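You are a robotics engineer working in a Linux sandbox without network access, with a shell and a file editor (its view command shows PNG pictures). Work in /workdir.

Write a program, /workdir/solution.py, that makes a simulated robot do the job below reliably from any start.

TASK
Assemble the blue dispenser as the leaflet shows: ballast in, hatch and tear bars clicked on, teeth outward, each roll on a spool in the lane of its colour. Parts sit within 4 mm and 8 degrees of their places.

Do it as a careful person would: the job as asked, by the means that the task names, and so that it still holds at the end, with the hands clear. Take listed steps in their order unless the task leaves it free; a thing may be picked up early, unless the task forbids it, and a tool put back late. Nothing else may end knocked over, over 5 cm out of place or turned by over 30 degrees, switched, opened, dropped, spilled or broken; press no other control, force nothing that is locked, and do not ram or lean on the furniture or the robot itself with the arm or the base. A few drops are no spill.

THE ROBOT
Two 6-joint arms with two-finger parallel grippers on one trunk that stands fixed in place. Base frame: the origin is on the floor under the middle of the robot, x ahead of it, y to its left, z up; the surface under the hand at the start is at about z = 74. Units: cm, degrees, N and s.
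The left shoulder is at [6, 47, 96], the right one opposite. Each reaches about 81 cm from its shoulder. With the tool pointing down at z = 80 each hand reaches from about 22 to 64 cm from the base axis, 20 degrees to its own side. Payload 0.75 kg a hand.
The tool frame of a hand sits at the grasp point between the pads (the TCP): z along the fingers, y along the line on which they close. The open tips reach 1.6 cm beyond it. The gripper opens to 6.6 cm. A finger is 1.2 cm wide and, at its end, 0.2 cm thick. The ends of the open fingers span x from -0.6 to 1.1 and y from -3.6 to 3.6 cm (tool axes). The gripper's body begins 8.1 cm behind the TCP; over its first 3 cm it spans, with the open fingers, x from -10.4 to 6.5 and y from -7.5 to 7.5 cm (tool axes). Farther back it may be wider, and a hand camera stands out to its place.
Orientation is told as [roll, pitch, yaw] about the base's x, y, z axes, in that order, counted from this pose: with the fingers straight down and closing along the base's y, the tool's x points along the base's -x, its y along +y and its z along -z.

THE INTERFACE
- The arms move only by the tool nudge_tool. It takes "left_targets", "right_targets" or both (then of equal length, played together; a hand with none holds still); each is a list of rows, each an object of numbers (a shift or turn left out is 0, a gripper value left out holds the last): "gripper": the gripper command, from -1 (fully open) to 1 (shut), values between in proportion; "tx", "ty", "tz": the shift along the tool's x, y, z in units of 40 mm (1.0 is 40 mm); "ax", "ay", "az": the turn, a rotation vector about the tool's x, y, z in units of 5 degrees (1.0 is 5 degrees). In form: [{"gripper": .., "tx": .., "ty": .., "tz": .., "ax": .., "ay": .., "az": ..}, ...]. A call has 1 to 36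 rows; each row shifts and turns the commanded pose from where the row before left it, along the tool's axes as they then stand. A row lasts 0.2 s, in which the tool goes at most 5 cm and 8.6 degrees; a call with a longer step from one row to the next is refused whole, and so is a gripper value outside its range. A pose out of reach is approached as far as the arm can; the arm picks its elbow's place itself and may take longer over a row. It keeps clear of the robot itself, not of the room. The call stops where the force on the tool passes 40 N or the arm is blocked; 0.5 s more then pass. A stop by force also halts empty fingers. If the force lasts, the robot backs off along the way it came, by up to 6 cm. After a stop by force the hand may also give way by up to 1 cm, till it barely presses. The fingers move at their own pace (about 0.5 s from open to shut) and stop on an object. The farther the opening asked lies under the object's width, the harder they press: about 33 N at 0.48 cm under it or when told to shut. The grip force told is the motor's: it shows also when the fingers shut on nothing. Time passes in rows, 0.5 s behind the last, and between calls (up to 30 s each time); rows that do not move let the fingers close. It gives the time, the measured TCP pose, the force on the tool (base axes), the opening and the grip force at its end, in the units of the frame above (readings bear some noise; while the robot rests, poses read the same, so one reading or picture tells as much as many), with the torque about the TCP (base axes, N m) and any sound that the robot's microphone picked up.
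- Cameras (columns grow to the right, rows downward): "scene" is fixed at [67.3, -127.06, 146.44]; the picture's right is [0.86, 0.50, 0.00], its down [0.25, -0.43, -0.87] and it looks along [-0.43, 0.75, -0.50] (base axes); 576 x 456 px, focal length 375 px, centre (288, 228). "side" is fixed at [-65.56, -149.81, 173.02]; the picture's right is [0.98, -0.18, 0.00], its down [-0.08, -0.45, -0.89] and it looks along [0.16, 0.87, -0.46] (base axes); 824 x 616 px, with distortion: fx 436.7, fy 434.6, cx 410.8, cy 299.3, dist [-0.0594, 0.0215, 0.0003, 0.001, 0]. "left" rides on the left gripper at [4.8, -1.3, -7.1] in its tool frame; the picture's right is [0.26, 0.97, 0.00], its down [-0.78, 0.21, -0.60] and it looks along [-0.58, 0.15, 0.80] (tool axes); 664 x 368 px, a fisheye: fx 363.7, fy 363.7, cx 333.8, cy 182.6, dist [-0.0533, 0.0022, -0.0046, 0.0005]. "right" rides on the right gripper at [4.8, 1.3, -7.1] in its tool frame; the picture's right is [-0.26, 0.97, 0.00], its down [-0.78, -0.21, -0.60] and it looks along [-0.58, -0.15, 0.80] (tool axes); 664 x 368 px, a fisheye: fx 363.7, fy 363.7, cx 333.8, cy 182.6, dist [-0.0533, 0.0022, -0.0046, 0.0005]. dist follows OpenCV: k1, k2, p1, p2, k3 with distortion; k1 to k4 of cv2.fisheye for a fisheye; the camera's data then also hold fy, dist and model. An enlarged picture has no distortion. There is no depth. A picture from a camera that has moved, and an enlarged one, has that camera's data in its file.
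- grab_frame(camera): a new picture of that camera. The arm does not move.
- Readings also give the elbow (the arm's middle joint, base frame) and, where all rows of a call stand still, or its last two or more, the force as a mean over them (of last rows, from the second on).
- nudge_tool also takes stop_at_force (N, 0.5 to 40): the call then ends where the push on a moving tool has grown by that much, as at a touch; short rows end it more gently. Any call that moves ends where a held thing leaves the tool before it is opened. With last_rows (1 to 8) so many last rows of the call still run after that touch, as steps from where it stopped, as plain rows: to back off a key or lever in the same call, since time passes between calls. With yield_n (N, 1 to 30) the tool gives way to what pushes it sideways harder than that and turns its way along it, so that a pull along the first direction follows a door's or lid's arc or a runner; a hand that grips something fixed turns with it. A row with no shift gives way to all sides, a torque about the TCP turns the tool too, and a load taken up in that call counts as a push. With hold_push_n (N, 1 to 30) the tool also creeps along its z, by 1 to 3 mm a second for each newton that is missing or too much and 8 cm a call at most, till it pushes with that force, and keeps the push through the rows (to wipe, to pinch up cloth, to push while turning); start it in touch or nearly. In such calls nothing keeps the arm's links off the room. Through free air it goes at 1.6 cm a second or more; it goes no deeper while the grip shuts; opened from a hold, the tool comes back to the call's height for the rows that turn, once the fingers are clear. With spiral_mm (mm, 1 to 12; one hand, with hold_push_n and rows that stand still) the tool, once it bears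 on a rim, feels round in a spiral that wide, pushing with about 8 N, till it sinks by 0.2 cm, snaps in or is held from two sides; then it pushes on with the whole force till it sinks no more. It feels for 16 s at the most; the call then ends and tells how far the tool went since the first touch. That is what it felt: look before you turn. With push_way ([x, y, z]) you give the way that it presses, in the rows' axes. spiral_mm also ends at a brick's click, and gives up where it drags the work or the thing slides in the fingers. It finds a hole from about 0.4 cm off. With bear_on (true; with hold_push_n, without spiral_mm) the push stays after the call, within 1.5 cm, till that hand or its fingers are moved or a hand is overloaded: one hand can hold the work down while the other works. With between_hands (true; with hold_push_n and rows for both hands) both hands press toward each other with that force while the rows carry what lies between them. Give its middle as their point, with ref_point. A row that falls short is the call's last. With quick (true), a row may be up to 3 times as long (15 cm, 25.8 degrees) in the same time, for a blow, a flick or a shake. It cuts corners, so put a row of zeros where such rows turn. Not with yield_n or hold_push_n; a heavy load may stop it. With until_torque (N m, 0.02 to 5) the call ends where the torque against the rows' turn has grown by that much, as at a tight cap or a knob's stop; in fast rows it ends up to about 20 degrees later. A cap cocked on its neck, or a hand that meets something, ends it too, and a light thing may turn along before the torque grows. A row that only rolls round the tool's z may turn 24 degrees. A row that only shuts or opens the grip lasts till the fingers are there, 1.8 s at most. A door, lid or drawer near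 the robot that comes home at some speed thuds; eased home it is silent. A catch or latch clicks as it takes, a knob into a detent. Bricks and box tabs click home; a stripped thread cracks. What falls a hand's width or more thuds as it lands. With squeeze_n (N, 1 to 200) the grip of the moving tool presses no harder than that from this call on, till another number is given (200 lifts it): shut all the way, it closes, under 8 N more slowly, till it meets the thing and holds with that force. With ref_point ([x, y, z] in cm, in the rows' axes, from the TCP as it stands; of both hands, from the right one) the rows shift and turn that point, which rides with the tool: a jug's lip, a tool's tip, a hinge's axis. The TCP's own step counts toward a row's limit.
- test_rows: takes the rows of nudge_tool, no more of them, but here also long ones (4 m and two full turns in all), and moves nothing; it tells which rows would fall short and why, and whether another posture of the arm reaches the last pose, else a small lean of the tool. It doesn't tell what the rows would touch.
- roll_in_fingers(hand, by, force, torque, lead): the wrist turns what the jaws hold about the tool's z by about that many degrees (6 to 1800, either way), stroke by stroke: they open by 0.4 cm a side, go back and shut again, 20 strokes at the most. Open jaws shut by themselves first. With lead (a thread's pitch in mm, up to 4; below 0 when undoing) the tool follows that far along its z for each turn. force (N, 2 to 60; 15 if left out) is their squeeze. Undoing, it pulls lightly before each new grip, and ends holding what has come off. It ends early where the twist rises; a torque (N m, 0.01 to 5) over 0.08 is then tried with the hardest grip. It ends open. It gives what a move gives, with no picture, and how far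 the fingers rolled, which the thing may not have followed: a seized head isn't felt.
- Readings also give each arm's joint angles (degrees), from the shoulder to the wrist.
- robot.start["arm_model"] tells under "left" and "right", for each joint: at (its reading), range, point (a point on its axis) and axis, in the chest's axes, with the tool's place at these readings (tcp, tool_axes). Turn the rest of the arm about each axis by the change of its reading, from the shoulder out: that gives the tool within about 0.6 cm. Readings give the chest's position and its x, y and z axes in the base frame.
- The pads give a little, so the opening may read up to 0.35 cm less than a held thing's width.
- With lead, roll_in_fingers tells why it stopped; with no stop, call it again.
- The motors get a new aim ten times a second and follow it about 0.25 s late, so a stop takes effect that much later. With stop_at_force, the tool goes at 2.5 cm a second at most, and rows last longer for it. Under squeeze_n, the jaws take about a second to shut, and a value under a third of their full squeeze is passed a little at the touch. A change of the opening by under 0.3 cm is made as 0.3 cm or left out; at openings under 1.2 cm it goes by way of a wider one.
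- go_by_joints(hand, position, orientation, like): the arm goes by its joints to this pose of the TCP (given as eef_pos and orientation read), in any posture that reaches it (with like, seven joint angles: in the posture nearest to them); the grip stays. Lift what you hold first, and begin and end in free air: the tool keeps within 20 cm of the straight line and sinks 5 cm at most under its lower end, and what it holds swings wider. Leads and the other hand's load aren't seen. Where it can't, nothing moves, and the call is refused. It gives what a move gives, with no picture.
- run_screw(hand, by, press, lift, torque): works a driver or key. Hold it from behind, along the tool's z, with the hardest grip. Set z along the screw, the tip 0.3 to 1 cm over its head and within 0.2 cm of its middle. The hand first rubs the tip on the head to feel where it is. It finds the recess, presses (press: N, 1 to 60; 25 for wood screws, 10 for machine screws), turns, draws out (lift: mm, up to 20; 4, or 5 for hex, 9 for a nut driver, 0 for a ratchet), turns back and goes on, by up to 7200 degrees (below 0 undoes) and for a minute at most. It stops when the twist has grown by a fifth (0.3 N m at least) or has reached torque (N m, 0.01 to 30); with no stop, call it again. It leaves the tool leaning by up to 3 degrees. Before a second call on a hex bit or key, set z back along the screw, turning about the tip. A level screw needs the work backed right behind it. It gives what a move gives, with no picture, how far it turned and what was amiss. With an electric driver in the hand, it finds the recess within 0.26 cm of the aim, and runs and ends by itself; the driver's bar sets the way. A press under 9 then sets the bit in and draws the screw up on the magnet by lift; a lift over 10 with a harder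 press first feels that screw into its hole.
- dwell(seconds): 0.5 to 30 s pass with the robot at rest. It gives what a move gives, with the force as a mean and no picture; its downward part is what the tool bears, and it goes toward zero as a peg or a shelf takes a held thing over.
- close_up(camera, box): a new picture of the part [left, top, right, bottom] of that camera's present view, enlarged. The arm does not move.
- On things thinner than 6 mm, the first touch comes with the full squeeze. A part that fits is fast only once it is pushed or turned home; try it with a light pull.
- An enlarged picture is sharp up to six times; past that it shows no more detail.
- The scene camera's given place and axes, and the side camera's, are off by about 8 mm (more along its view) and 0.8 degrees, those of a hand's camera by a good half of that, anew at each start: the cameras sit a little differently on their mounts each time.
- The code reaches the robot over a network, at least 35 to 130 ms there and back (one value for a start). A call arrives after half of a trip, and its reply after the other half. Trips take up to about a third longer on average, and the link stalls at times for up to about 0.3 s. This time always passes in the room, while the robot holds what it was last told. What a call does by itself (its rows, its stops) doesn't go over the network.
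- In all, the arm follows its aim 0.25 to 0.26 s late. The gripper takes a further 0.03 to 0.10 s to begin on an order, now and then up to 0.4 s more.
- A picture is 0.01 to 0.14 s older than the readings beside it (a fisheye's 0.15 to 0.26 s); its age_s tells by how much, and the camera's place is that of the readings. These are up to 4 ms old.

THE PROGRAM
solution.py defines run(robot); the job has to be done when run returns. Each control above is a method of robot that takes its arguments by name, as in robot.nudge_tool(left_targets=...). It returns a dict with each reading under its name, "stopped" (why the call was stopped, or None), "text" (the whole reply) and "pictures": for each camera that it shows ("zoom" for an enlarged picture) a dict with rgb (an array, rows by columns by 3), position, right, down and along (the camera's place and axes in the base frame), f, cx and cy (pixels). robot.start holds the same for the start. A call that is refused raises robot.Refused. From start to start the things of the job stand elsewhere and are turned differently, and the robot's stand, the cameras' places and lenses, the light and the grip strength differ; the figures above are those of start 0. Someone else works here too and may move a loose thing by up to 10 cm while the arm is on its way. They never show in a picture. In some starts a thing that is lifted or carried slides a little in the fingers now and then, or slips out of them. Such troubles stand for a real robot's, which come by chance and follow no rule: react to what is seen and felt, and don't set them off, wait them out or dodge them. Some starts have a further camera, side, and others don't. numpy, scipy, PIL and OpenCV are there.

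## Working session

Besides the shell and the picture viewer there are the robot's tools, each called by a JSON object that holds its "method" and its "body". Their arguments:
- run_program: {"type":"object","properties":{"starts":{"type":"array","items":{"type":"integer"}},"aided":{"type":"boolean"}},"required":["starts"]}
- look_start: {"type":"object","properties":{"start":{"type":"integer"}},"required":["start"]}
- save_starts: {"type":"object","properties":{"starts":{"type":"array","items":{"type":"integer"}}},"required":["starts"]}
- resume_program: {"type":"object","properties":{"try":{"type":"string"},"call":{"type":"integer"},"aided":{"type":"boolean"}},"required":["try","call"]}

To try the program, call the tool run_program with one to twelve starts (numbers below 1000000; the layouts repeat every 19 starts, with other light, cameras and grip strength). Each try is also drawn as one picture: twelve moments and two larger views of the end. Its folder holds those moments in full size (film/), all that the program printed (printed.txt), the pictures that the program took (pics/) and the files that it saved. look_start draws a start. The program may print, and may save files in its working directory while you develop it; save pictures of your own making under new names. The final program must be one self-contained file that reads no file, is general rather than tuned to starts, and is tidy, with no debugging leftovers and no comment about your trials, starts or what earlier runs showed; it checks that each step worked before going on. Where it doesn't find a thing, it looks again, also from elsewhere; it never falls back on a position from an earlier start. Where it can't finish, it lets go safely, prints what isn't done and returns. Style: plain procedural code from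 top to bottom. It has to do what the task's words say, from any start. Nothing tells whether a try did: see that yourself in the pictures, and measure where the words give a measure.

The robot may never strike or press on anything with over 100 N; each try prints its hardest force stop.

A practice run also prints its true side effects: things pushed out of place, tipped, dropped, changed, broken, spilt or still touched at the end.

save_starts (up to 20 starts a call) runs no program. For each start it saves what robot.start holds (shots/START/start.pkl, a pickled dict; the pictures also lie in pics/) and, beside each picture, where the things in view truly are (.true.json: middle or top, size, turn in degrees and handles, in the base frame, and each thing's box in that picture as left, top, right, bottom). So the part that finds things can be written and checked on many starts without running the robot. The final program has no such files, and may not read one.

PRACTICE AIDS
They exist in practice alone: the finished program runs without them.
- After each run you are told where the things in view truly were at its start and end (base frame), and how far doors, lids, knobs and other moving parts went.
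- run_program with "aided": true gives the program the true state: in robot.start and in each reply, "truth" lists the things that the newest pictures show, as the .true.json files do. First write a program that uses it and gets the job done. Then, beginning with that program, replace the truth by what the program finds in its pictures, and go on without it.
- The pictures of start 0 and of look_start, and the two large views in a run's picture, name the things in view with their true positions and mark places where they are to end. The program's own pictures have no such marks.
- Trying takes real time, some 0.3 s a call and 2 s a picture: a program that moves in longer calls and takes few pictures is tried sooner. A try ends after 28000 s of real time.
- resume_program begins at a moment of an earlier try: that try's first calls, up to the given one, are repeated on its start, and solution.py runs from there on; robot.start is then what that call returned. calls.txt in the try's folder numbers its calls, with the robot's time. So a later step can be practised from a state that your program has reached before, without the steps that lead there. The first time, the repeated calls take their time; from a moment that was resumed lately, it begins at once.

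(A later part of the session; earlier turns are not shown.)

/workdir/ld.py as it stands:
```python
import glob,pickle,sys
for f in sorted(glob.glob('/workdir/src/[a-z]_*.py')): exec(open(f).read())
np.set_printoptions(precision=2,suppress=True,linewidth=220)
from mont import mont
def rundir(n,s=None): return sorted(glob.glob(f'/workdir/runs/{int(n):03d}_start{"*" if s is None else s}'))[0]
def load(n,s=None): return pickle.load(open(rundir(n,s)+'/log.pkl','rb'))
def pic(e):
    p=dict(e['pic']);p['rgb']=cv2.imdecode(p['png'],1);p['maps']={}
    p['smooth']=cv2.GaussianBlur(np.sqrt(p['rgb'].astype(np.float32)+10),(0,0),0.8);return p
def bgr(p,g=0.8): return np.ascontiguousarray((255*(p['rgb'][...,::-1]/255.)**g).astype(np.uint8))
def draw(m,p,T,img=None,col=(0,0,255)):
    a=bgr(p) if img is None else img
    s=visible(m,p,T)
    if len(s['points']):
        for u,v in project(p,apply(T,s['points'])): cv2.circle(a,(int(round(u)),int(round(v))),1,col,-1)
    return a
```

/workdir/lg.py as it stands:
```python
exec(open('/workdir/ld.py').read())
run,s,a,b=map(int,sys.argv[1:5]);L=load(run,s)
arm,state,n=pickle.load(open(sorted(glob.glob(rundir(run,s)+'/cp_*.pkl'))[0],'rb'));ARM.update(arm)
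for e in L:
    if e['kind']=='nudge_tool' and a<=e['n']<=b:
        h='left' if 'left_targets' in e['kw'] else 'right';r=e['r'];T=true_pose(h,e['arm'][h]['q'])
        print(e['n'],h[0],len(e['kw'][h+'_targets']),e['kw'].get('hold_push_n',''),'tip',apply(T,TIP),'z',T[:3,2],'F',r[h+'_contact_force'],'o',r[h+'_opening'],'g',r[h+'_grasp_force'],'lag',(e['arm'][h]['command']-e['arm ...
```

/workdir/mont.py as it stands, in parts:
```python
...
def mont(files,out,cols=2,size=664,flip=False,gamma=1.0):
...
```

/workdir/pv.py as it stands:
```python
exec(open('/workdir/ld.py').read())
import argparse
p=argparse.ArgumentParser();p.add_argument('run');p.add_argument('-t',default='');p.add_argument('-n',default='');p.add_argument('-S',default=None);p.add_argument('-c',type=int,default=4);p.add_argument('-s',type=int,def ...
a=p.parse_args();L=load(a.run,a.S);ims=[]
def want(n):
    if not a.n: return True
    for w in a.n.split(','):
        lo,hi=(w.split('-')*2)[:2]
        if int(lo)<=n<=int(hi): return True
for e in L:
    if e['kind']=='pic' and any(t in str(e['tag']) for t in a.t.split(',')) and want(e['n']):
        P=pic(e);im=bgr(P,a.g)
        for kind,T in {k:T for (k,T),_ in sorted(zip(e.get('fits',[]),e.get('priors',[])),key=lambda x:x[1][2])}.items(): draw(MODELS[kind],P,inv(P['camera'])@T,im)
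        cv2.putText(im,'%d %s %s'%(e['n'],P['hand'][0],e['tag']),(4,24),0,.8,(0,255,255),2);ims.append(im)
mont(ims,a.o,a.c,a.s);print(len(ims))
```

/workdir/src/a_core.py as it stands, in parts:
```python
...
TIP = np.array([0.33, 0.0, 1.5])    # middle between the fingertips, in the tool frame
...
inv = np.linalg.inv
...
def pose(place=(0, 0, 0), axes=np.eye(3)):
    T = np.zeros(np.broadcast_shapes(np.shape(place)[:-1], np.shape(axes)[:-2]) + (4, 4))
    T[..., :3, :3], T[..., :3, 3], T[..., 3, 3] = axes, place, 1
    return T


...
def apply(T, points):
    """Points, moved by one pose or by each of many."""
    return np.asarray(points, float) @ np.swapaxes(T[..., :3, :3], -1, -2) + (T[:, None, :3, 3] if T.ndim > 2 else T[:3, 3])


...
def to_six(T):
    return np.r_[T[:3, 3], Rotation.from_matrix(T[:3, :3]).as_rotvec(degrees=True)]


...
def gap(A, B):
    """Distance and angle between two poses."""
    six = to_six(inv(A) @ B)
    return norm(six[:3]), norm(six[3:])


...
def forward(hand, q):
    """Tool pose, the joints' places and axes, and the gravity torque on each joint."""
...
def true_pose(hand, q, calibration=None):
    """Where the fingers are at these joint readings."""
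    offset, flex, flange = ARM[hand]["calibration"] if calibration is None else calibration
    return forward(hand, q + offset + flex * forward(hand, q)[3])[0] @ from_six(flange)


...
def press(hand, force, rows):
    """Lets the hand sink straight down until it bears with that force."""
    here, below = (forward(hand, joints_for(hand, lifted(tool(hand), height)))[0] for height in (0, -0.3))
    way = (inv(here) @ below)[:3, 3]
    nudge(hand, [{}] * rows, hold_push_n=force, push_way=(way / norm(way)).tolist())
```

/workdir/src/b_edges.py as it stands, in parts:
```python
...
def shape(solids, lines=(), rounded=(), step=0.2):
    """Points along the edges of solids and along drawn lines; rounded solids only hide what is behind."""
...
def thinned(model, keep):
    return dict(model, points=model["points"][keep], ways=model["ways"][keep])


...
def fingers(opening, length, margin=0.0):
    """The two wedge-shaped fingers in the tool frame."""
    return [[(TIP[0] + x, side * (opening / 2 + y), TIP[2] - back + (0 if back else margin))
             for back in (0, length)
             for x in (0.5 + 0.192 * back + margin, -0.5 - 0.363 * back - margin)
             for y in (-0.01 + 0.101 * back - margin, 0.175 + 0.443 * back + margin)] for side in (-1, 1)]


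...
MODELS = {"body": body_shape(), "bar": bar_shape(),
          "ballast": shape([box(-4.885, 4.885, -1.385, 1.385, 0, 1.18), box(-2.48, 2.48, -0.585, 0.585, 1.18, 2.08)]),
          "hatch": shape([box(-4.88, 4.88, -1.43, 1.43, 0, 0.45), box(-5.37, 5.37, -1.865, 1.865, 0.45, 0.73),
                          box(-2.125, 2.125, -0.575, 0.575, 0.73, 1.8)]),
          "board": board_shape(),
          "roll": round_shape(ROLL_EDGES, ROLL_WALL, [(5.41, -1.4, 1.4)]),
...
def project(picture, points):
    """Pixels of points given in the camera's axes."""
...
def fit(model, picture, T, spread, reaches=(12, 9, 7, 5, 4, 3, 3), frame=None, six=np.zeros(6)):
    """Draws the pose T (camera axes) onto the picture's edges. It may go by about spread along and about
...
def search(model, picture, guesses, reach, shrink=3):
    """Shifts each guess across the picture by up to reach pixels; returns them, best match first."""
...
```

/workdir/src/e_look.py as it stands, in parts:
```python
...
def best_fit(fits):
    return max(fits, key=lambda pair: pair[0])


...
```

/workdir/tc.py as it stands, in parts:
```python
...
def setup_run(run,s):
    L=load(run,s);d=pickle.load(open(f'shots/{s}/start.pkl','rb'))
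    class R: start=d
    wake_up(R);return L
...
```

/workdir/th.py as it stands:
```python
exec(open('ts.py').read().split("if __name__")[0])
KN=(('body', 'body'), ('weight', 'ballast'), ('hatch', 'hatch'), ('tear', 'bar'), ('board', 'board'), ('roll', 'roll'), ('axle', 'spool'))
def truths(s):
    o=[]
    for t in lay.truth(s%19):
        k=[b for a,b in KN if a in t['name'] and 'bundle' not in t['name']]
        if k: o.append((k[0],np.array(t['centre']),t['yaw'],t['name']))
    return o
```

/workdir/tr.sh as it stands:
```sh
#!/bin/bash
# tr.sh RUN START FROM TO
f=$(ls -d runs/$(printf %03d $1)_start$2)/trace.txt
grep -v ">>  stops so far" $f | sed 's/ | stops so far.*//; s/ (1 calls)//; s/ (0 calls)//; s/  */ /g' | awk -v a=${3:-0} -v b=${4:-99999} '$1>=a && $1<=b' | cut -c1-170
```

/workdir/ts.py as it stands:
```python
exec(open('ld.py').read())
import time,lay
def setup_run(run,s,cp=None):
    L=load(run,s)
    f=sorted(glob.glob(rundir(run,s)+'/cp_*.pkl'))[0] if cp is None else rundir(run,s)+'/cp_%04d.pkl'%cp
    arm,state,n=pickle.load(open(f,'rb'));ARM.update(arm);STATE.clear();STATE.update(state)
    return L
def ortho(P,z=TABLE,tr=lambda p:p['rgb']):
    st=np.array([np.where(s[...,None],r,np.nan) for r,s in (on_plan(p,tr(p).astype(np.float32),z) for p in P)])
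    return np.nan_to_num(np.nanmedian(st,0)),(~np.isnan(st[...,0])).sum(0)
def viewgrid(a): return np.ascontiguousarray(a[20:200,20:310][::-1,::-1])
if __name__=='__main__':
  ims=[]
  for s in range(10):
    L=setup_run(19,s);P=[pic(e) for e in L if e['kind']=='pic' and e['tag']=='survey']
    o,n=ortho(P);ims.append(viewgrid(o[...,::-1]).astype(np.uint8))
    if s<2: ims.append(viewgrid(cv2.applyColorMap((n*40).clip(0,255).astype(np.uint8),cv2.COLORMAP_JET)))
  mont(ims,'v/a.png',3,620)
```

```bash
cd /workdir && cat > t9.py <<'E'
exec(open('th.py').read())
D=[]
for run,s in [(22,6),(22,13)]+[(24,s) for s in (0,1,2,3,4,7,8,9,10)]:
    L=[e for e in setup_run(run,s) if e['kind']=='nudge_tool']
    for p,e in zip(L,L[1:]):
        if e['kw'].get('hold_push_n',0)>=22 and not e['r']['stopped'] and p['kw'].get('hold_push_n',0)<22:
            h='left' if 'left_targets' in e['kw'] else 'right';q=e['arm'][h]['q'];T,pl,ax,_=forward(h,q);tip=apply(T,TIP)
            D.append((np.cross(ax,tip-pl).T/100,np.array(e['r'][h+'_contact_force']),T[:3,:3]@e['kw']['push_way'],q-p['arm'][h]['q'],run,s,e['n'],'snap' in e['r']['text']))
pickle.dump(D,open('v/press.pkl','wb'))
def pred(K,d): F=-np.linalg.solve(d[0]@np.diag(1/K)@d[0].T,d[2]);return F/F[2]*d[1][2]
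K0=np.array([43,100,150,10,37,10.])
r=least_squares(lambda x:np.r_[np.ravel([pred(K0*np.exp(x),d)-d[1] for d in D]),x*2],np.zeros(6),loss='soft_l1',f_scale=3);K=K0*np.exp(r.x);print(K)
for d in D: print(d[4:],d[1],pred(K,d)[:2].round(1),'tau',(-d[0].T@d[1]).round(1)[:5],'dq',d[3].round(1)[:5])
E
python3 t9.py
```

```text
[ 34.09  93.53 281.39  18.08  13.56   9.99]
(22, 6, 118, True) [-10.9  -8.8  34.6] [-9.  -6.4] tau [ 0.7 16.7  5.3 -0.  -3.1] dq [ 0.  -0.   0.1 -0.  -0.2]
(22, 6, 149, True) [-6.5 -3.9 35.5] [-1.1 -0.9] tau [ 0.2 16.8  6.2 -0.1 -3.5] dq [ 0.  -0.   0.1  0.  -0.1]
(22, 6, 171, True) [-7.1 -7.1 34.6] [-6.5 -5.6] tau [ 0.4 16.7  6.3  0.1 -2.4] dq [ 0.   0.2  0.  -0.1 -0.4]
(22, 6, 199, True) [-3.4 -2.9 33.6] [-5.2 -4. ] tau [ 0.2 16.5  7.3 -0.2 -1.6] dq [-0.  -0.   0.4  0.1 -0.6]
(22, 13, 145, True) [ 0.4 -1.4 33.7] [-6.7 -6. ] tau [ 0.7 18.3  9.3  0.6 -0.3] dq [ 0.   0.   0.3 -0.1 -0.5]
(22, 13, 172, True) [-2.2 -1.6 34.2] [-3.4 -2.8] tau [-0.3 17.1  7.7  0.4 -1.8] dq [ 0.  -0.1  0.2 -0.  -0.3]
(22, 13, 202, True) [-7.1 -7.7 33.8] [-11.   -9.7] tau [ 0.9 18.1  7.6 -0.4 -1.2] dq [-0.   0.2  0.2  0.1 -0.7]
(24, 0, 117, True) [ -8.5 -12.   26. ] [ -7.  -11.3] tau [ 0.5 12.8  3.8 -1.  -2.4] dq [-0.1  0.1  0.1  0.4 -0.2]
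(24, 0, 139, False) [-4.4 -5.7 24.5] [ -8.6 -10. ] tau [-0.1 12.9  5.6  0.9 -0.5] dq [ 0.  -0.   0.6 -0.6 -1.1]
(24, 1, 128, False) [-15.7 -15.9  25.8] [ -9.8 -10.8] tau [-0.3 12.   2.  -0.3 -3.6] dq [-0.   0.1  0.1  0.  -0.5]
(24, 2, 150, False) [ -9.7 -13.6  25.5] [ -9.4 -12. ] tau [ 0.8 12.5  3.2 -0.1 -2.1] dq [-0.   0.1 -0.1  0.1 -0.2]
(24, 3, 114, True) [-5.  -5.9 24.3] [-5.3 -5.1] tau [ 0.3 11.1  3.7  0.3 -1.7] dq [ 0.   0.1  0.2 -0.1 -0.3]
(24, 3, 143, True) [-2.7 -2.3 24.5] [-3.3 -3.2] tau [-0.1 10.5  4.6 -0.1 -1.2] dq [-0.   0.   0.6 -0.  -1. ]
(24, 3, 171, True) [-3.  -6.4 24.6] [-3.3 -4.6] tau [ 0.7 11.7  4.3  0.3 -1.8] dq [-0.  -0.1  0.7  0.  -1. ]
(24, 3, 199, True) [ 2.1  0.8 24.4] [ 1.4 -0.3] tau [ 0.5 12.   5.7 -0.8 -1.4] dq [-0.   0.   0.3  0.  -0.4]
(24, 4, 184, False) [-13.7 -18.2  25.1] [-11.4 -15.5] tau [ 0.6 11.5  1.4 -0.2 -2.6] dq [-0.1  0.2  0.1  0.8 -1.1]
(24, 7, 183, False) [-7.1  8.3 26.1] [-9.7 10.9] tau [-0.4 13.7  5.1  0.5 -1.2] dq [ 0.1 -0.   0.3 -0.2 -0.5]
(24, 7, 212, False) [-9.4 -8.5 24.3] [-10.   -9.8] tau [-1.1 12.7  4.4  0.9 -1.5] dq [ 0.   0.2  0.4 -1.1 -1.1]
(24, 8, 145, True) [-2.1 -2.1 24.1] [-1.7 -1.6] tau [-0.3 11.1  4.4  0.2 -1.9] dq [-0.   0.2  0.1 -0.1 -0.2]
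(24, 8, 170, True) [-3.9 -4.2 24.3] [-2.1 -4.5] tau [-0.4  9.3  3.5 -0.5 -1.5] dq [-0.1  0.1  0.2  0.1 -0.5]
(24, 8, 202, True) [-2.3 -7.6 22.1] [-3.2 -6.3] tau [ 0.8 10.4  3.6  0.2 -1.5] dq [-0.  -0.   0.6 -0.  -1.1]
(24, 8, 231, True) [-3.1 -7.  23.7] [-3.5 -5.8] tau [ 0.4 10.   3.4  0.2 -1.5] dq [-0.   0.   0.2 -0.2 -0.4]
(24, 9, 112, True) [-3.5 -4.9 23.9] [-4.3 -6.1] tau [-0.  12.3  4.9  0.  -1.4] dq [-0.  -0.   0.4  0.  -0.5]
(24, 9, 137, True) [ -6.  -10.2  24.7] [-2.8 -4.4] tau [ 0.5 10.4  2.3  0.1 -2.9] dq [-0.   0.1  0.3  0.  -0.6]
(24, 9, 215, True) [-0.9 -3.6 23.6] [-1.3 -3.7] tau [ 0.6 12.   5.1 -0.5 -1.5] dq [-0.  -0.1  0.4  0.1 -0.5]
(24, 10, 125, True) [-11.   -7.4  21.1] [-11.1  -8.1] tau [-0.9 11.   3.6  0.5 -1.6] dq [ 0.1 -0.   0.3 -0.6 -0.5]
(24, 10, 148, False) [-3.5 -3.5 25.9] [-5.3 -4.8] tau [ 0.2 14.   6.1 -0.1 -1.2] dq [ 0.1  0.   0.9 -0.1 -1.4]
```

```bash
cd /workdir && cat > t9.py <<'E'
exec(open('th.py').read())
D=pickle.load(open('v/press.pkl','rb'));last=None
for d in D[7:]:
    run,s,n,ok=d[4:]
    if (run,s)!=last: L=setup_run(run,s);last=(run,s)
    pics=[e for e in L if e['kind']=='pic'];e=[e for e in pics if e['n']<n][-1]
    best={}
    for (k,T),(_,_,q) in sorted(zip(e['fits'],e['priors']),key=lambda x:x[1][2]): best[k]=T
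    k=[k for k in best if k!='body'][0];ih=inv(e['tool'])@best[k];B=inv(best['body']);h=e['pic']['hand']
    tips=apply(inv(ih),np.array(fingers(e['opening'],1)).reshape(-1,3))
    zs=[(B@true_pose(h,c['arm'][h]['q'])@ih)[2,3]-(6.99 if k=='bar' else 3.34) for c in L if c['kind']=='nudge_tool' and n-2<=c['n']<=n]
    c=[c for c in L if c['kind']=='nudge_tool' and c['n']==n][0]
    a=[e for e in pics if e['n']>n and 'confirm' in e['tag']][:1];after=''
    if a and ok:
        b2={}
        for (kk,T),(_,_,q) in sorted(zip(a[0]['fits'],a[0]['priors']),key=lambda x:x[1][2]): b2[kk]=T
        after=(inv(b2['body'])@b2[k])[:3,3]
    print(s,n,k,int(ok),'tipz %.2f'%tips[:,2].min(),'tipxy',apply(inv(ih),TIP)[:2],'hover',(B@best[k])[:2,3],'z',np.array(zs),'g',c['r'][h+'_grasp_force'],after)
E
python3 t9.py
```

```text
0 117 hatch 1 tipz 0.82 tipxy [-0.28 -0.04] hover [-0.03 -5.4 ] z [0.26 0.18 0.06] g 33.2 [ 0.12 -5.38  3.45]
0 139 bar 0 tipz 0.12 tipxy [-0.02  0.12] hover [ 0.   -9.46] z [0.46 0.26 0.1 ] g 33.2 
1 128 hatch 0 tipz 1.03 tipxy [-0.07 -0.02] hover [-0.05 -5.38] z [0.26 0.24 0.14] g 32.8 
2 150 hatch 0 tipz 0.86 tipxy [-0.01 -0.02] hover [-0.02 -5.38] z [0.46 0.18 0.14] g 32.9 
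3 114 hatch 1 tipz 0.90 tipxy [-0.09 -0.03] hover [ 0.07 -5.36] z [0.29 0.25 0.11] g 32.6 [ 0.09 -5.37  3.49]
3 143 bar 1 tipz 0.35 tipxy [0.03 0.1 ] hover [ 5.6  -9.56] z [ 0.28  0.13 -0.16] g 33.6 [ 5.6  -9.51  7.04]
3 171 bar 1 tipz 0.20 tipxy [ 0.03 -0.02] hover [-5.63 -9.57] z [ 0.51  0.2  -0.01] g 32.9 [-5.6  -9.47  7.  ]
3 199 bar 1 tipz 0.27 tipxy [-0.01  0.04] hover [ 0.01 -9.58] z [ 0.3   0.01 -0.16] g 33.7 [-0.03 -9.53  7.03]
4 184 hatch 0 tipz 0.83 tipxy [-0.17 -0.07] hover [ 0.06 -5.32] z [0.24 0.17 0.12] g 30.1 
7 183 hatch 0 tipz 0.77 tipxy [-0.19  0.02] hover [-0.06 -5.36] z [0.35 0.28 0.22] g 33.6 
7 212 bar 0 tipz 0.46 tipxy [0.   0.11] hover [ 5.65 -9.48] z [0.38 0.3  0.09] g 32.9 
8 145 hatch 1 tipz 0.92 tipxy [-0.01 -0.01] hover [ 0.02 -5.43] z [0.28 0.23 0.  ] g 33.0 [ 0.02 -5.36  3.29]
8 170 bar 1 tipz 0.30 tipxy [-0.02 -0.1 ] hover [ 5.58 -9.55] z [ 0.27  0.13 -0.06] g 33.0 [ 5.61 -9.51  7.02]
8 202 bar 1 tipz 0.41 tipxy [-0.    0.03] hover [-5.6  -9.55] z [ 0.42  0.21 -0.06] g 33.0 [-5.61 -9.5   7.08]
8 231 bar 1 tipz 0.10 tipxy [-0.01 -0.05] hover [-0.03 -9.52] z [0.4  0.16 0.04] g 32.7 [ 0.05 -9.51  7.1 ]
9 112 hatch 1 tipz 1.07 tipxy [-0.23 -0.  ] hover [-0.04 -5.4 ] z [0.3  0.26 0.08] g 33.2 [-0.02 -5.36  3.35]
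9 137 bar 1 tipz 0.13 tipxy [0.04 0.1 ] hover [ 5.58 -9.51] z [0.23 0.22 0.01] g 33.5 [ 5.58 -9.56  7.08]
9 215 bar 1 tipz 0.30 tipxy [ 0.   -0.13] hover [ 0.02 -9.6 ] z [ 0.34  0.05 -0.07] g 33.2 [ 0.   -9.57  6.98]
10 125 hatch 1 tipz 0.89 tipxy [-0.07 -0.01] hover [-0.03 -5.41] z [0.21 0.21 0.12] g 33.8 [-0.2  -5.31  3.5 ]
10 148 bar 0 tipz 0.27 tipxy [-0.01  0.21] hover [-5.54 -9.55] z [ 0.53  0.49 -0.02] g 32.9 
```

```bash
cd /workdir && cat > pw.py <<'E'
# pw.py run:start:n ... : crops round the fingertips with the best fits
exec(open('/workdir/ld.py').read())
ims=[];size=int(sys.argv[1]);half=float(sys.argv[2]);last=None
for w in sys.argv[3:]:
    run,s,n=map(int,w.split(':'))
    if (run,s)!=last: L=load(run,s);last=(run,s)
    e=[e for e in L if e['kind']=='pic' and e['n']<=n][-1];P=pic(e)
    if half:
        c=apply(inv(P['camera'])@e['tool'],TIP);u,v=project(P,c);r=half*P['f']/c[2];k=size/2/r
        P['rgb']=cv2.warpAffine(P['rgb'],np.array([[k,0,-k*(u-r)],[0,k,-k*(v-r)]]),(size,size),flags=cv2.INTER_CUBIC);P.update(f=P['f']*k,cx=(P['cx']-u+r)*k,cy=(P['cy']-v+r)*k);P.pop('fy',0)
    im=bgr(P,.6)
    for kind,T in {k:T for (k,T),_ in sorted(zip(e.get('fits',[]),e.get('priors',[])),key=lambda x:x[1][2])}.items(): draw(MODELS[kind],P,inv(P['camera'])@T,im,(0,255,0) if kind=='body' else (0,0,255))
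    cv2.putText(im,'%d:%d %s'%(s,e['n'],e['tag']),(4,20),0,.6,(0,255,255),2);ims.append(im)
mont(ims,'v/a.png',min(len(ims),max(1,1400//size)),size)
E
python3 pw.py 460 3.2 24:0:136 24:7:209 24:10:145; ./tr.sh 24 10 136 146 | grep "fit bar";  ./tr.sh 24 7 196 210 | grep "fit bar"; ./tr.sh 24 0 126 137 | grep "fit bar"
```

```text
 140 fit bar q=0.94 [ 0.03 0.01 -0.04 0.57 -0.13 -0.04]
 142 fit bar q=0.92 [ 0. 0.01 -0. 0.79 0.04 0.02]
 145 fit bar q=0.91 [-0. 0.01 0. 0.8 -0.12 0.08]
 200 fit bar q=0.78 [ -0.3 -0.01 0.27 0.66 -10.82 0.36]
 203 fit bar q=0.77 [ 0.04 0. -0.05 0.11 0.17 0.2 ]
 209 fit bar q=0.80 [-0. -0. 0. 0.16 -0.07 0.27]
 130 fit bar q=0.69 [ 0. 0.02 -0.04 -0.03 -0.15 -0.16]
 133 fit bar q=0.79 [ 0. 0.02 -0. -0.34 -1.04 -0.24]
 136 fit bar q=0.80 [-0. 0.02 0. -0.74 0.08 -0.49]
```

View /workdir/v/a.png

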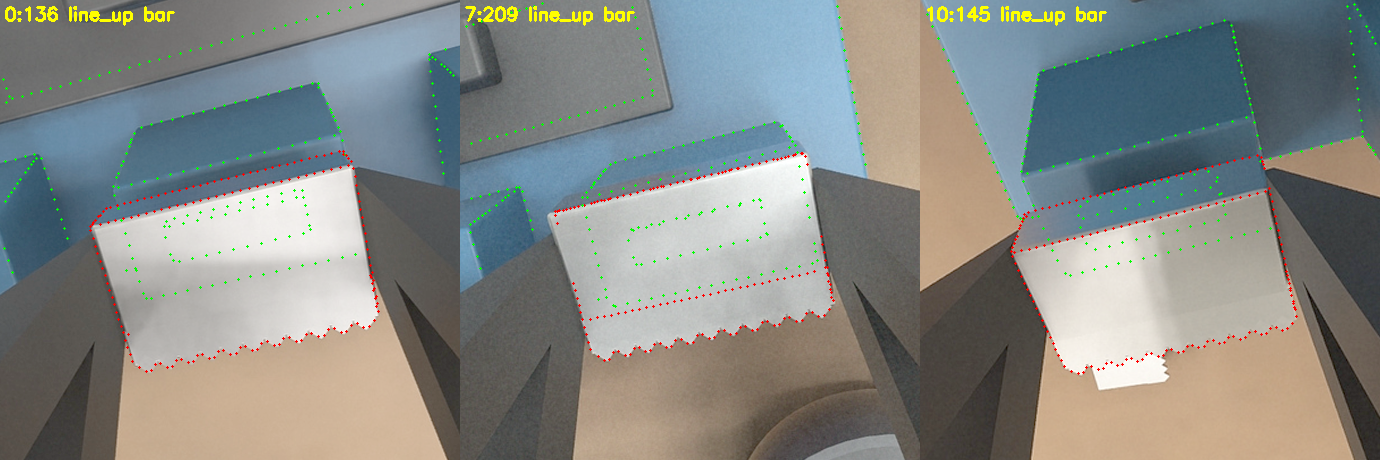

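```bash
cd /workdir && ./tr.sh 24 11 55 120 | grep -v "take_stock\|CHECK" | head -24; ./tr.sh 24 2 55 110 | grep -v "take_stock\|CHECK"| head -20;  ./tr.sh 24 4 55 110 | grep -v "take_stock\|CHECK"| head -9; python3 lg.py 24 11 66 76 | cut -c1-150
```

```text
 65 ===== fit_ballast real 302 clock 112.3
 65 plan (1.57 (0.58 right w1.1/t14 1) place 1)
 65 take ballast (0.58 right w1.1/t14 1)
 67 fit ballast q=0.80 [ 0.15 -0.1 0.01 0.17 -0.03 0.02]
 70 settle 0.03 (2 calls)
 76 !! seize the fingers missed the ballast
 76 !! take the fingers missed the ballast
 76 recover
 76 take_survey .
 108 plan (1.57 (0.58 right w1.1/t14 0) place 1)
 108 take ballast (0.58 right w1.1/t14 0)
 110 fit ballast q=0.90 [-0.04 -0.59 -0. 0.28 -0.1 0.98]
 113 settle 0.06 (2 calls)
 118 >> right hand out of reach, approached as far as the arm can: row 1 (row 1: the arm can't take that pose from this posture; short by 0.0 cm and 4.0 degrees)
 119 !! seize the fingers missed the ballast
 119 !! take the fingers missed the ballast
 119 recover
 119 take_survey .
 66 ===== fit_ballast real 328 clock 131.5
 66 plan (2.01 (0.89 right w1.1/t14 0) place 1)
 66 take ballast (0.89 right w1.1/t14 0)
 68 fit ballast q=0.91 [ 0.08 -0.04 -0.07 -0.32 0.41 -0.02]
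 70 settle 0.12
 75 !! seize the fingers missed the ballast
 75 !! take the fingers missed the ballast
 75 recover
 75 take_survey .
 107 plan (2.02 (0.90 right w1.1/t14 1) place 0)
 107 take ballast (0.90 right w1.1/t14 1)
 109 fit ballast q=0.73 [-0.38 0. -0.06 -0.44 0.02 -0.67]
 110 settle 0.07
 66 ===== fit_ballast real 329 clock 130.9
 66 plan (2.57 (1.32 right w1.1/t26 1) place 1)
 66 take ballast (1.32 right w1.1/t26 1)
 68 fit ballast q=0.90 [ 0.1 -0.35 -0.14 0.07 0.31 -0.1 ]
 72 settle 0.07 (3 calls)
 77 !! seize the fingers missed the ballast
 77 !! take the fingers missed the ballast
 77 recover
 77 take_survey .
66 r 17  tip [ 39.31 -30.01  78.73] z [-0.23  0.05 -0.97] F [2.7, 0.0, 4.6] o 3.01 g 0.0 lag [ 0.1  0.8  0.6  0.5 -0.5 -0.2]
68 r 3  tip [ 39.17 -29.94  77.43] z [-0.24  0.06 -0.97] F [-1.5, 0.1, 4.7] o 3.01 g 0.1 lag [-0.1  0.5  0.5 -0.1 -0.7 -0.4]
69 r 6  tip [ 39.49 -29.87  77.52] z [-0.23  0.07 -0.97] F [1.5, 0.9, 4.7] o 3.01 g 0.0 lag [-0.   0.6  0.5 -0.4 -0.4 -0.2]
70 r 6  tip [ 39.38 -29.95  77.47] z [-0.23  0.05 -0.97] F [0.9, 1.8, 4.4] o 3.01 g 0.0 lag [-0.2  0.6  0.6  0.  -0.4 -0.5]
71 r 3  tip [ 39.29 -29.94  76.24] z [-0.23  0.06 -0.97] F [2.3, 0.9, 8.1] o 2.98 g 0.1 lag [-0.1  1.   0.3 -0.1 -0.3 -0.4]
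72 r 2  tip [ 39.54 -29.76  76.18] z [-0.23  0.07 -0.97] F [-13.5, -4.4, 19.8] o 2.98 g 0.1 lag [-0.1  1.7 -0.  -0.4 -1.3 -0.2]
73 r 2  tip [ 39.42 -29.87  75.03] z [-0.23  0.06 -0.97] F [4.8, 4.0, 18.3] o 3.01 g 0.2 lag [-0.3  1.1  0.8 -0.8 -0.6 -0.2]
74 r 5  tip [ 39.41 -29.91  75.04] z [-0.23  0.06 -0.97] F [1.9, 4.5, 11.9] o 2.75 g 33.3 lag [-0.3  1.1  0.8 -0.7 -0.7 -0.2]
75 r 5  tip [ 39.4  -29.91  75.06] z [-0.23  0.06 -0.97] F [2.3, 0.2, 0.7] o 3.07 g 0.0 lag [-0.3  1.2  0.7 -0.8 -0.6 -0.1]
76 r 6  tip [ 39.   -30.31  79.17] z [-0.25  0.05 -0.97] F [-1.4, 0.2, -7.8] o 3.04 g 0.0 lag [-0.1 -1.5 -0.5 -0.3  0.  -0.2]
```

```bash
cd /workdir && python3 pw.py 460 0 24:11:67 24:2:68 24:4:68 24:11:110 24:2:109 24:4:112; python3 lg.py 24 2 70 75 | cut -c1-110;  python3 lg.py 24 4 72 77 | cut -c1-110
```

```text
70 r 6  tip [ 58.92 -21.57  77.44] z [ 0.04  0.23 -0.97] F [3.3, -0.1, 3.9] o 3.0 g 0.0 lag [ 0.1  0.9  0.2  0
71 r 3  tip [ 58.83 -21.62  76.08] z [ 0.04  0.24 -0.97] F [4.6, 2.6, 3.6] o 3.0 g 0.0 lag [-0.1  1.   0.1  0.
72 r 2  tip [ 58.69 -21.8   75.08] z [ 0.03  0.22 -0.97] F [-4.2, -2.2, 4.0] o 3.0 g 0.0 lag [ 0.3  0.8  0.1 -
73 r 5  tip [ 58.67 -21.81  75.08] z [ 0.03  0.22 -0.97] F [-11.0, -5.6, 5.3] o 2.75 g 32.8 lag [ 0.3  0.7  0.
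74 r 5  tip [ 58.63 -21.8   74.7 ] z [ 0.03  0.22 -0.98] F [9.1, 2.9, 2.3] o 3.05 g 0.1 lag [ 0.2  0.4  0.1  0
75 r 6  tip [ 58.7  -21.57  79.51] z [ 0.02  0.23 -0.97] F [-1.5, -1.5, -8.3] o 3.05 g 0.1 lag [ 0.1 -2.4  0.5
72 r 6  tip [ 37.31 -29.79  77.43] z [ 0.29 -0.32 -0.9 ] F [2.0, 3.7, 5.4] o 3.01 g 0.1 lag [-0.2  0.7  0.7 -0
73 r 3  tip [ 37.26 -29.82  75.96] z [ 0.29 -0.32 -0.9 ] F [1.2, 1.8, 5.0] o 3.01 g 0.0 lag [ 0.2  0.6  0.6 -0
74 r 2  tip [ 37.29 -29.64  75.41] z [ 0.29 -0.32 -0.9 ] F [-3.4, -3.6, 5.3] o 3.02 g 0.7 lag [ 0.1  0.6 -0.  
75 r 5  tip [ 37.31 -29.63  75.4 ] z [ 0.29 -0.32 -0.9 ] F [-5.9, -6.9, 3.6] o 2.75 g 30.1 lag [ 0.1  0.5  0. 
76 r 5  tip [ 37.31 -29.62  75.4 ] z [ 0.29 -0.32 -0.9 ] F [-5.9, -6.8, 4.6] o 3.06 g 0.1 lag [ 0.1  0.5  0.  
77 r 6  tip [ 37.22 -29.84  79.74] z [ 0.29 -0.32 -0.9 ] F [-1.0, -0.3, -9.6] o 3.06 g 0.0 lag [ 0.  -1.3 -0.1
```

View /workdir/v/a.png

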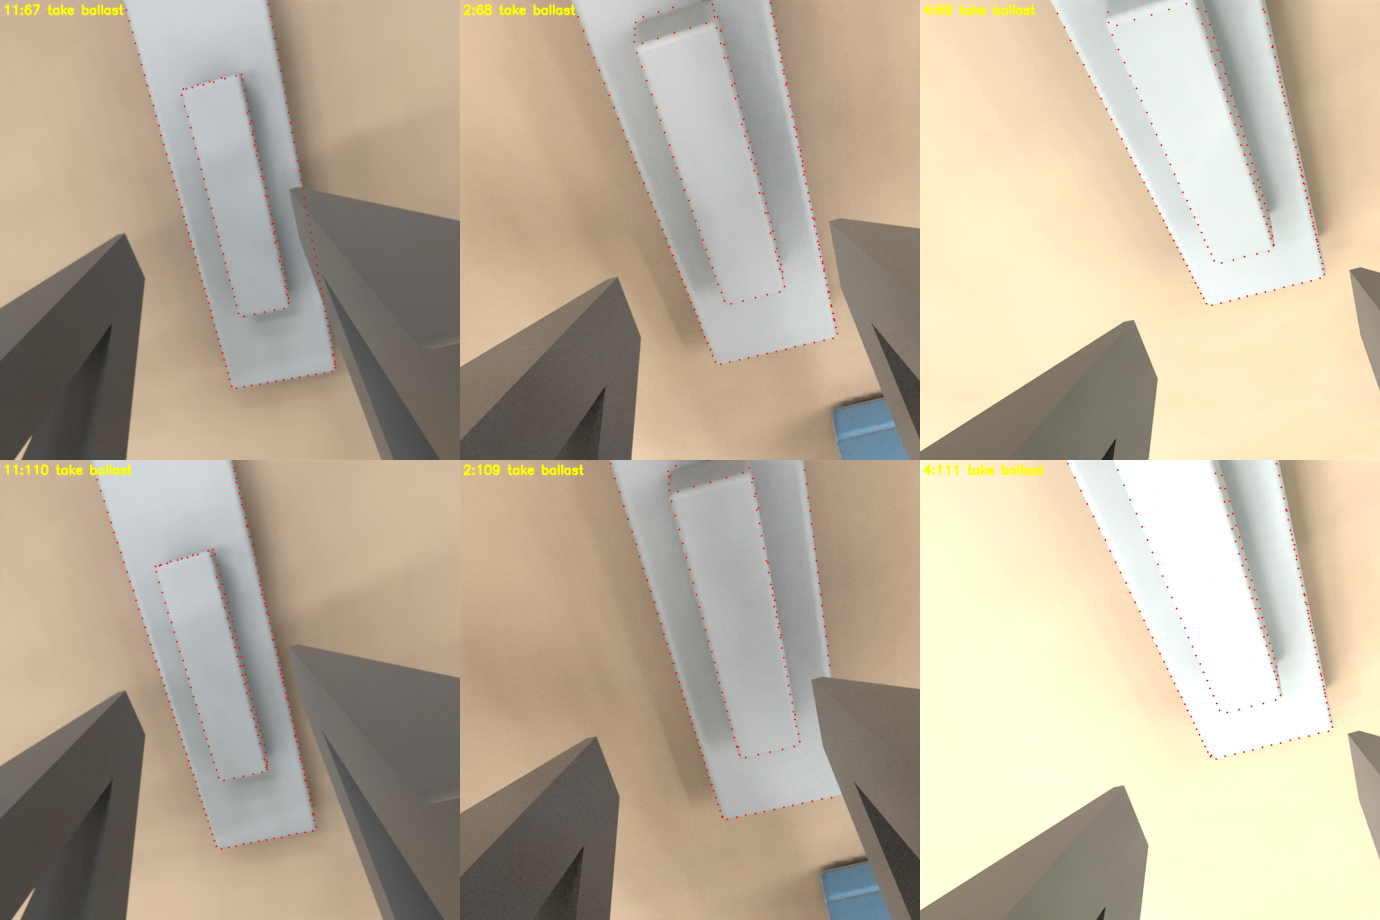

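```bash
cd /workdir && cat > t9.py <<'E'
exec(open('th.py').read())
ims=[]
for s in (0,1,2,3,4,5,7,8,9,10,11,12):
    L=load(24,s);ps=[e for e in L if e['kind']=='pic']
    for e in ps[:2]:
        h=e['pic']['hand'];P=dict(pic(e),screens=[]);m0=inv(e['tool'])@P['camera']
        later=[x for x in ps[2:] if x['pic']['hand']==h]
        m1=inv(later[0]['tool'])@later[0]['pic']['camera']
        model = shape(fingers(e["opening"], 3.6), step=0.08);model = thinned(model, model["points"][:, 2] > -1.9)
        q,T=fit(model,P,inv(m1),(5,5,5,.25,.25,.25),(3,3))
        qs=[fit(model,dict(pic(x),screens=[]),inv(m1),(5,5,5,.25,.25,.25),(5,4,3,3)) for x in later if x['pic'].get('model')=='fisheye' and x['opening']>6.4][:6]
        print(s,h,'%.2f'%q,(m1-m0)[:3,3],np.array([a for a,_ in qs]),np.std([inv(b)[:3,3] for _,b in qs],0) if qs else '',np.mean([(inv(b)-m1)[:3,3] for _,b in qs],0) if qs else '')
        if q<0.6: ims.append(draw(model,P,inv(m1),bgr(P,.6)))
mont(ims,'v/a.png',2,664)
E
python3 t9.py
```

```text
0 right 0.88 [ 0.29 -0.45 -0.02] [0.86 0.78 0.88 0.96 0.86 0.89] [0.   0.   0.01] [-0.   -0.01 -0.03]
0 left 0.84 [ 0.24 -0.16  0.2 ] [0.81 0.77 0.82 0.95 0.92 0.89] [0.   0.   0.01] [-0.   -0.01 -0.01]
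1 right 0.89 [-0.07  0.05  0.36] [0.89 0.91 0.93 0.84 0.92 0.92] [0. 0. 0.] [-0.01 -0.01 -0.01]
1 left 0.91 [ 0.5  -0.17  0.35] [0.84 0.9  0.97 0.92 0.96 0.97] [0.   0.01 0.01] [-0.    0.01 -0.01]
2 right 0.96 [-0.18 -0.23 -0.86] [0.87 0.9  0.84 0.94 0.89 0.9 ] [0.   0.   0.01] [-0.   -0.   -0.01]
2 left 0.91 [ 0.43 -0.19 -0.42] [0.92 0.84 0.92 0.94 0.94 0.91] [0.   0.   0.01] [-0.01 -0.   -0.01]
3 right 0.87 [-0.56 -0.25 -0.05] [0.92 0.91 0.94 0.91 0.97 0.95] [0. 0. 0.] [-0.   -0.    0.01]
3 left 0.84 [-0.66  0.26 -0.54] [0.91 0.92 0.91 0.84 0.96 0.95] [0.   0.01 0.01] [-0.  0. -0.]
4 right 0.88 [0.03 0.07 0.39] [0.86 0.86 0.91 0.74 0.86 0.94] [0.01 0.   0.01] [ 0.01 -0.02 -0.01]
4 left 0.95 [ 0.41 -0.07  0.08] [0.86 0.89 0.83 0.99 0.95 0.9 ] [0.   0.   0.01] [-0. -0.  0.]
5 right 0.91 [ 0.28  0.08 -0.38] [0.88 0.9  0.81 0.87 0.88] [0. 0. 0.] [-0.01 -0.   -0.  ]
5 left 0.86 [-0.09  0.07  0.74] [0.89 0.98] [0.   0.   0.01] [-0.    0.01 -0.  ]
7 right 0.88 [ 0.06 -0.34  0.33] [0.85 0.91 0.89 0.87 0.89 0.94] [0.   0.   0.01] [-0.01  0.   -0.02]
7 left 0.93 [-0.36  0.05  0.19] [0.79 0.84 0.92 0.9  0.9  0.88] [0.   0.01 0.01] [ 0.    0.   -0.01]
8 right 0.88 [-0.03 -0.48 -0.06] [0.92 0.89 0.82 0.87 0.8  0.89] [0.   0.01 0.  ] [-0. -0. -0.]
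8 left 0.87 [ 0.04  0.19 -0.35] [0.92 0.79 0.92 0.88 0.98 0.93] [0.   0.   0.01] [ 0.   -0.01 -0.  ]
9 right 0.88 [-0.26 -0.04 -0.03] [0.87 0.84 0.87 0.89 0.92 0.92] [0.   0.   0.01] [ 0. -0.  0.]
9 left 0.88 [-0.72 -0.12  0.33] [0.92 0.92 0.86 0.84 0.96 0.94] [0.   0.   0.01] [-0.01 -0.01  0.02]
10 right 0.91 [ 0.29  0.43 -0.15] [0.85 0.84 0.87 0.9  0.81 0.78] [0. 0. 0.] [-0.01 -0.01 -0.01]
10 left 0.92 [-0.06  0.5  -0.14] [0.95 0.93 0.86 0.87 0.94 0.93] [0.   0.   0.01] [ 0.   -0.01 -0.  ]
11 right 0.76 [-0.52 -0.25  1.25] [0.65 0.7  0.64 0.65 0.63 0.65] [0.   0.   0.01] [ 0.01 -0.01 -0.03]
11 left 0.88 [0.22 0.24 0.16] [0.88 0.83 0.95 0.89 0.97 0.91] [0.   0.01 0.  ] [ 0.    0.01 -0.  ]
12 right 0.91 [ 0.01  0.14 -0.04] [0.78 0.83 0.77 0.85 0.82 0.91] [0.   0.   0.01] [-0.01 -0.   -0.02]
12 left 0.92 [-0.12 -0.09 -0.77] [0.9  0.79 0.87 0.93 0.94 0.98] [0.   0.   0.01] [-0.   -0.01 -0.  ]Traceback (most recent call last):
  File "/workdir/t9.py", line 14, in <module>
    mont(ims,'v/a.png',2,664)
    ~~~~^^^^^^^^^^^^^^^^^^^^^
  File "/workdir/mont.py", line 12, in mont
    H=max(a.shape[0] for a in ims)
ValueError: max() iterable argument is empty
```

View /workdir/v/a.png

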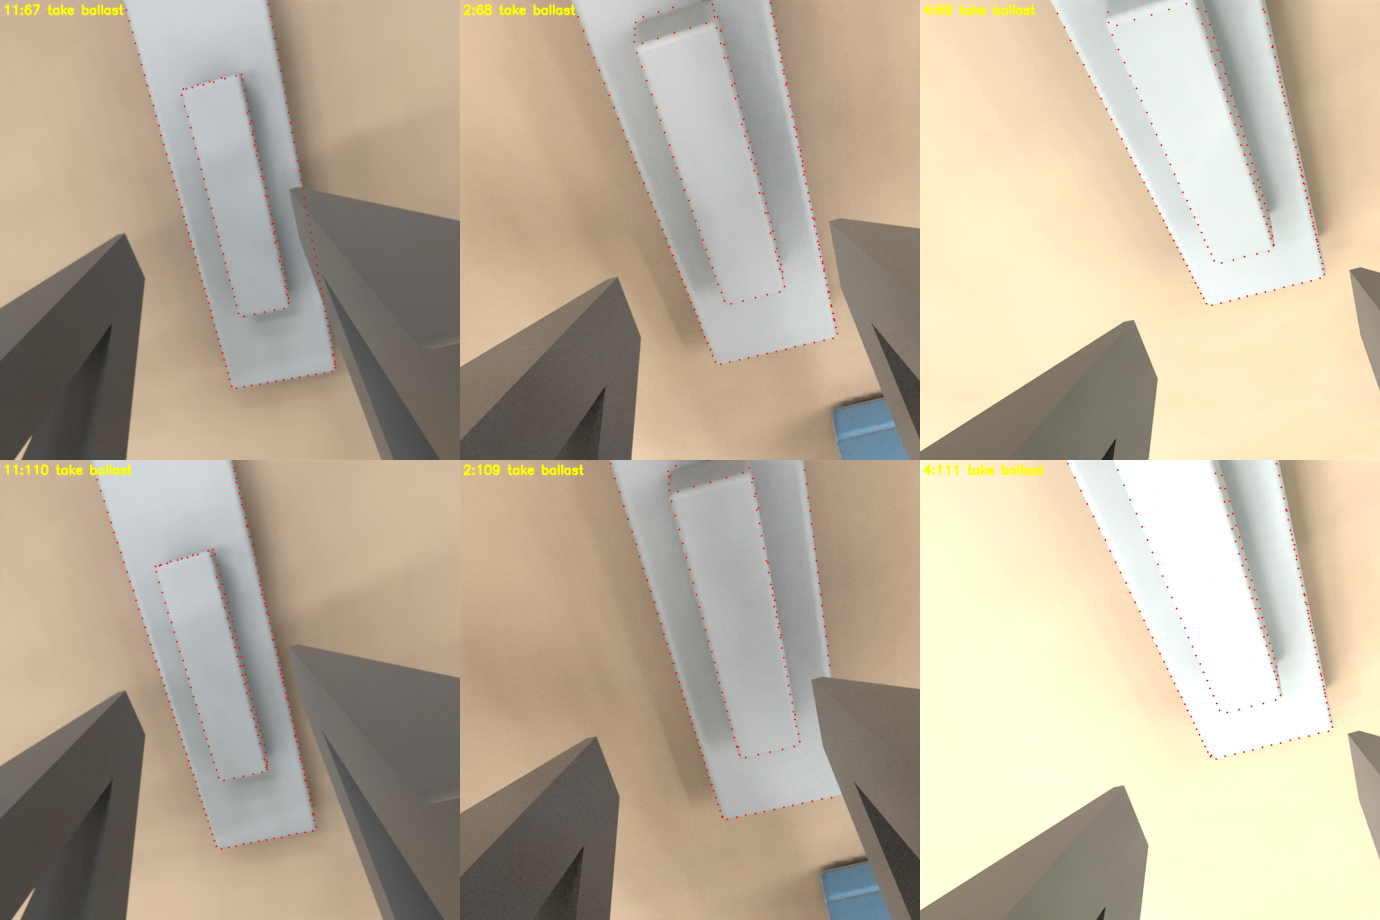

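```bash
cd /workdir && ls shots | tr '\n' ' '; cat > t9.py <<'E'
exec(open('th.py').read())
def cands(P,m0,op):
    model = shape(fingers(op, 3.6), step=0.08);model = thinned(model, model["points"][:, 2] > -1.9)
    guesses = [pose((0, 0, depth)) @ inv(m0) for depth in np.arange(-1.8, 1.9, 0.2)]
    fits = [fit(model, P, T, (5, 5, 5, 0.25, 0.25, 0.25)) for T in search(model, P, guesses, 60, 2)]
    q,T=best_fit(fits);o=[f for f in fits if gap(f[1],T)[0]>.15]
    return '%.2f z%.2f rank%d n%d next %.2f'%(q,(inv(T)-m0)[2,3],[gap(f[1],T)[0]<.05 for f in fits].index(True),len(fits)-len(o),best_fit(o)[0])
for s in (0,1,2,3,4,5,7,8,9,10,11,12):
    L=load(24,s);ps=[e for e in L if e['kind']=='pic']
    print(s,[cands(dict(pic(e),screens=[]),inv(e['tool'])@e['pic']['camera'],e['opening']) for e in ps[:2]])
E
python3 t9.py; ./tr.sh 24 5; python3 pv.py 24 -S 5 -n 1-30 -c 4 -s 340
```

```text
0 1 10 11 12 13 14 15 16 17 18 2 3 4 5 6 7 8 9 0 ['0.89 z-0.02 rank0 n4 next 0.65', '0.84 z0.20 rank0 n8 next 0.68']
1 ['0.91 z0.36 rank0 n6 next 0.64', '0.91 z0.35 rank0 n6 next 0.63']
2 ['0.95 z-0.86 rank0 n7 next 0.62', '0.92 z-0.42 rank0 n7 next 0.62']
3 ['0.87 z-0.04 rank0 n4 next 0.66', '0.85 z-0.54 rank0 n7 next 0.66']
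4 ['0.81 z0.40 rank0 n4 next 0.72', '0.94 z0.08 rank0 n7 next 0.61']
5 ['0.91 z-0.38 rank0 n6 next 0.64', '0.86 z0.74 rank0 n6 next 0.62']
7 ['0.89 z0.33 rank1 n2 next 0.79', '0.93 z0.19 rank0 n4 next 0.72']
8 ['0.89 z-0.06 rank0 n8 next 0.62', '0.88 z-0.35 rank0 n7 next 0.71']
9 ['0.88 z-0.03 rank0 n6 next 0.66', '0.89 z0.33 rank0 n7 next 0.61']
10 ['0.92 z-0.15 rank0 n7 next 0.62', '0.93 z-0.14 rank0 n8 next 0.68']
11 ['0.77 z1.25 rank2 n4 next 0.62', '0.87 z0.16 rank0 n6 next 0.70']
12 ['0.91 z-0.04 rank0 n5 next 0.61', '0.93 z-0.77 rank0 n6 next 0.70']
 0 find_body
 27 !! find_body the dispenser was not found
 28 END real 90 cpu 7 {'nudge_tool': array([17. , 63.44]), 'grab_frame': array([ 7. , 10.7]), 'close_up': array([4. , 6.14])}
11
```

```bash
cd /workdir && cat > t9.py <<'E'
exec(open('th.py').read())
L=load(24,11);ps=[e for e in L if e['kind']=='pic'];e=ps[0];P=dict(pic(e),screens=[]);m0=inv(e['tool'])@P['camera']
model = shape(fingers(6.6, 3.6), step=0.08);model = thinned(model, model["points"][:, 2] > -1.9)
later=[x for x in ps[2:] if x['pic']['hand']=='right' and x['pic'].get('model')=='fisheye'];m1=inv(later[0]['tool'])@later[0]['pic']['camera']
ims=[draw(model,P,inv(m1),bgr(P,.6))]
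for x in later[:5]:
    Q=dict(pic(x),screens=[]);guesses = [pose((0, 0, depth)) @ inv(m0) for depth in np.arange(-1.8, 1.9, 0.2)]
    q,T = best_fit([fit(model, Q, T, (5, 5, 5, 0.25, 0.25, 0.25)) for T in search(model, Q, guesses, 60, 2)]);print(q,(inv(T)-m0)[:3,3],to_six(inv(m0)@inv(T))[3:])
ims.append(draw(model,Q,T,bgr(Q,.6)))
L=load(24,5)
ims+=[bgr(pic(e),.8) for e in L if e['kind']=='pic'][2:6]
mont(ims[:2],'v/b.png',2,664);mont(ims[2:],'v/c.png',4,332)
a,b=cv2.imread('v/b.png'),cv2.imread('v/c.png');w=min(a.shape[1],b.shape[1]);cv2.imwrite('v/a.png',np.vstack([a[:,:w],b[:,:w]]))
E
python3 t9.py
```

```text
0.70682067 [ 0.02 -0.1  -0.41] [ 0.03  0.03 -0.17]
0.67856824 [-0.5  -0.25  1.21] [-0.04  0.08 -0.15]
0.6524829 [-0.3   0.06  0.45] [ 0.07 -0.01  0.37]
0.6661179 [-0.08 -0.05 -0.14] [0.05 0.02 0.04]
0.66244155 [-0.3   0.05  0.4 ] [0.07 0.03 0.17]
```

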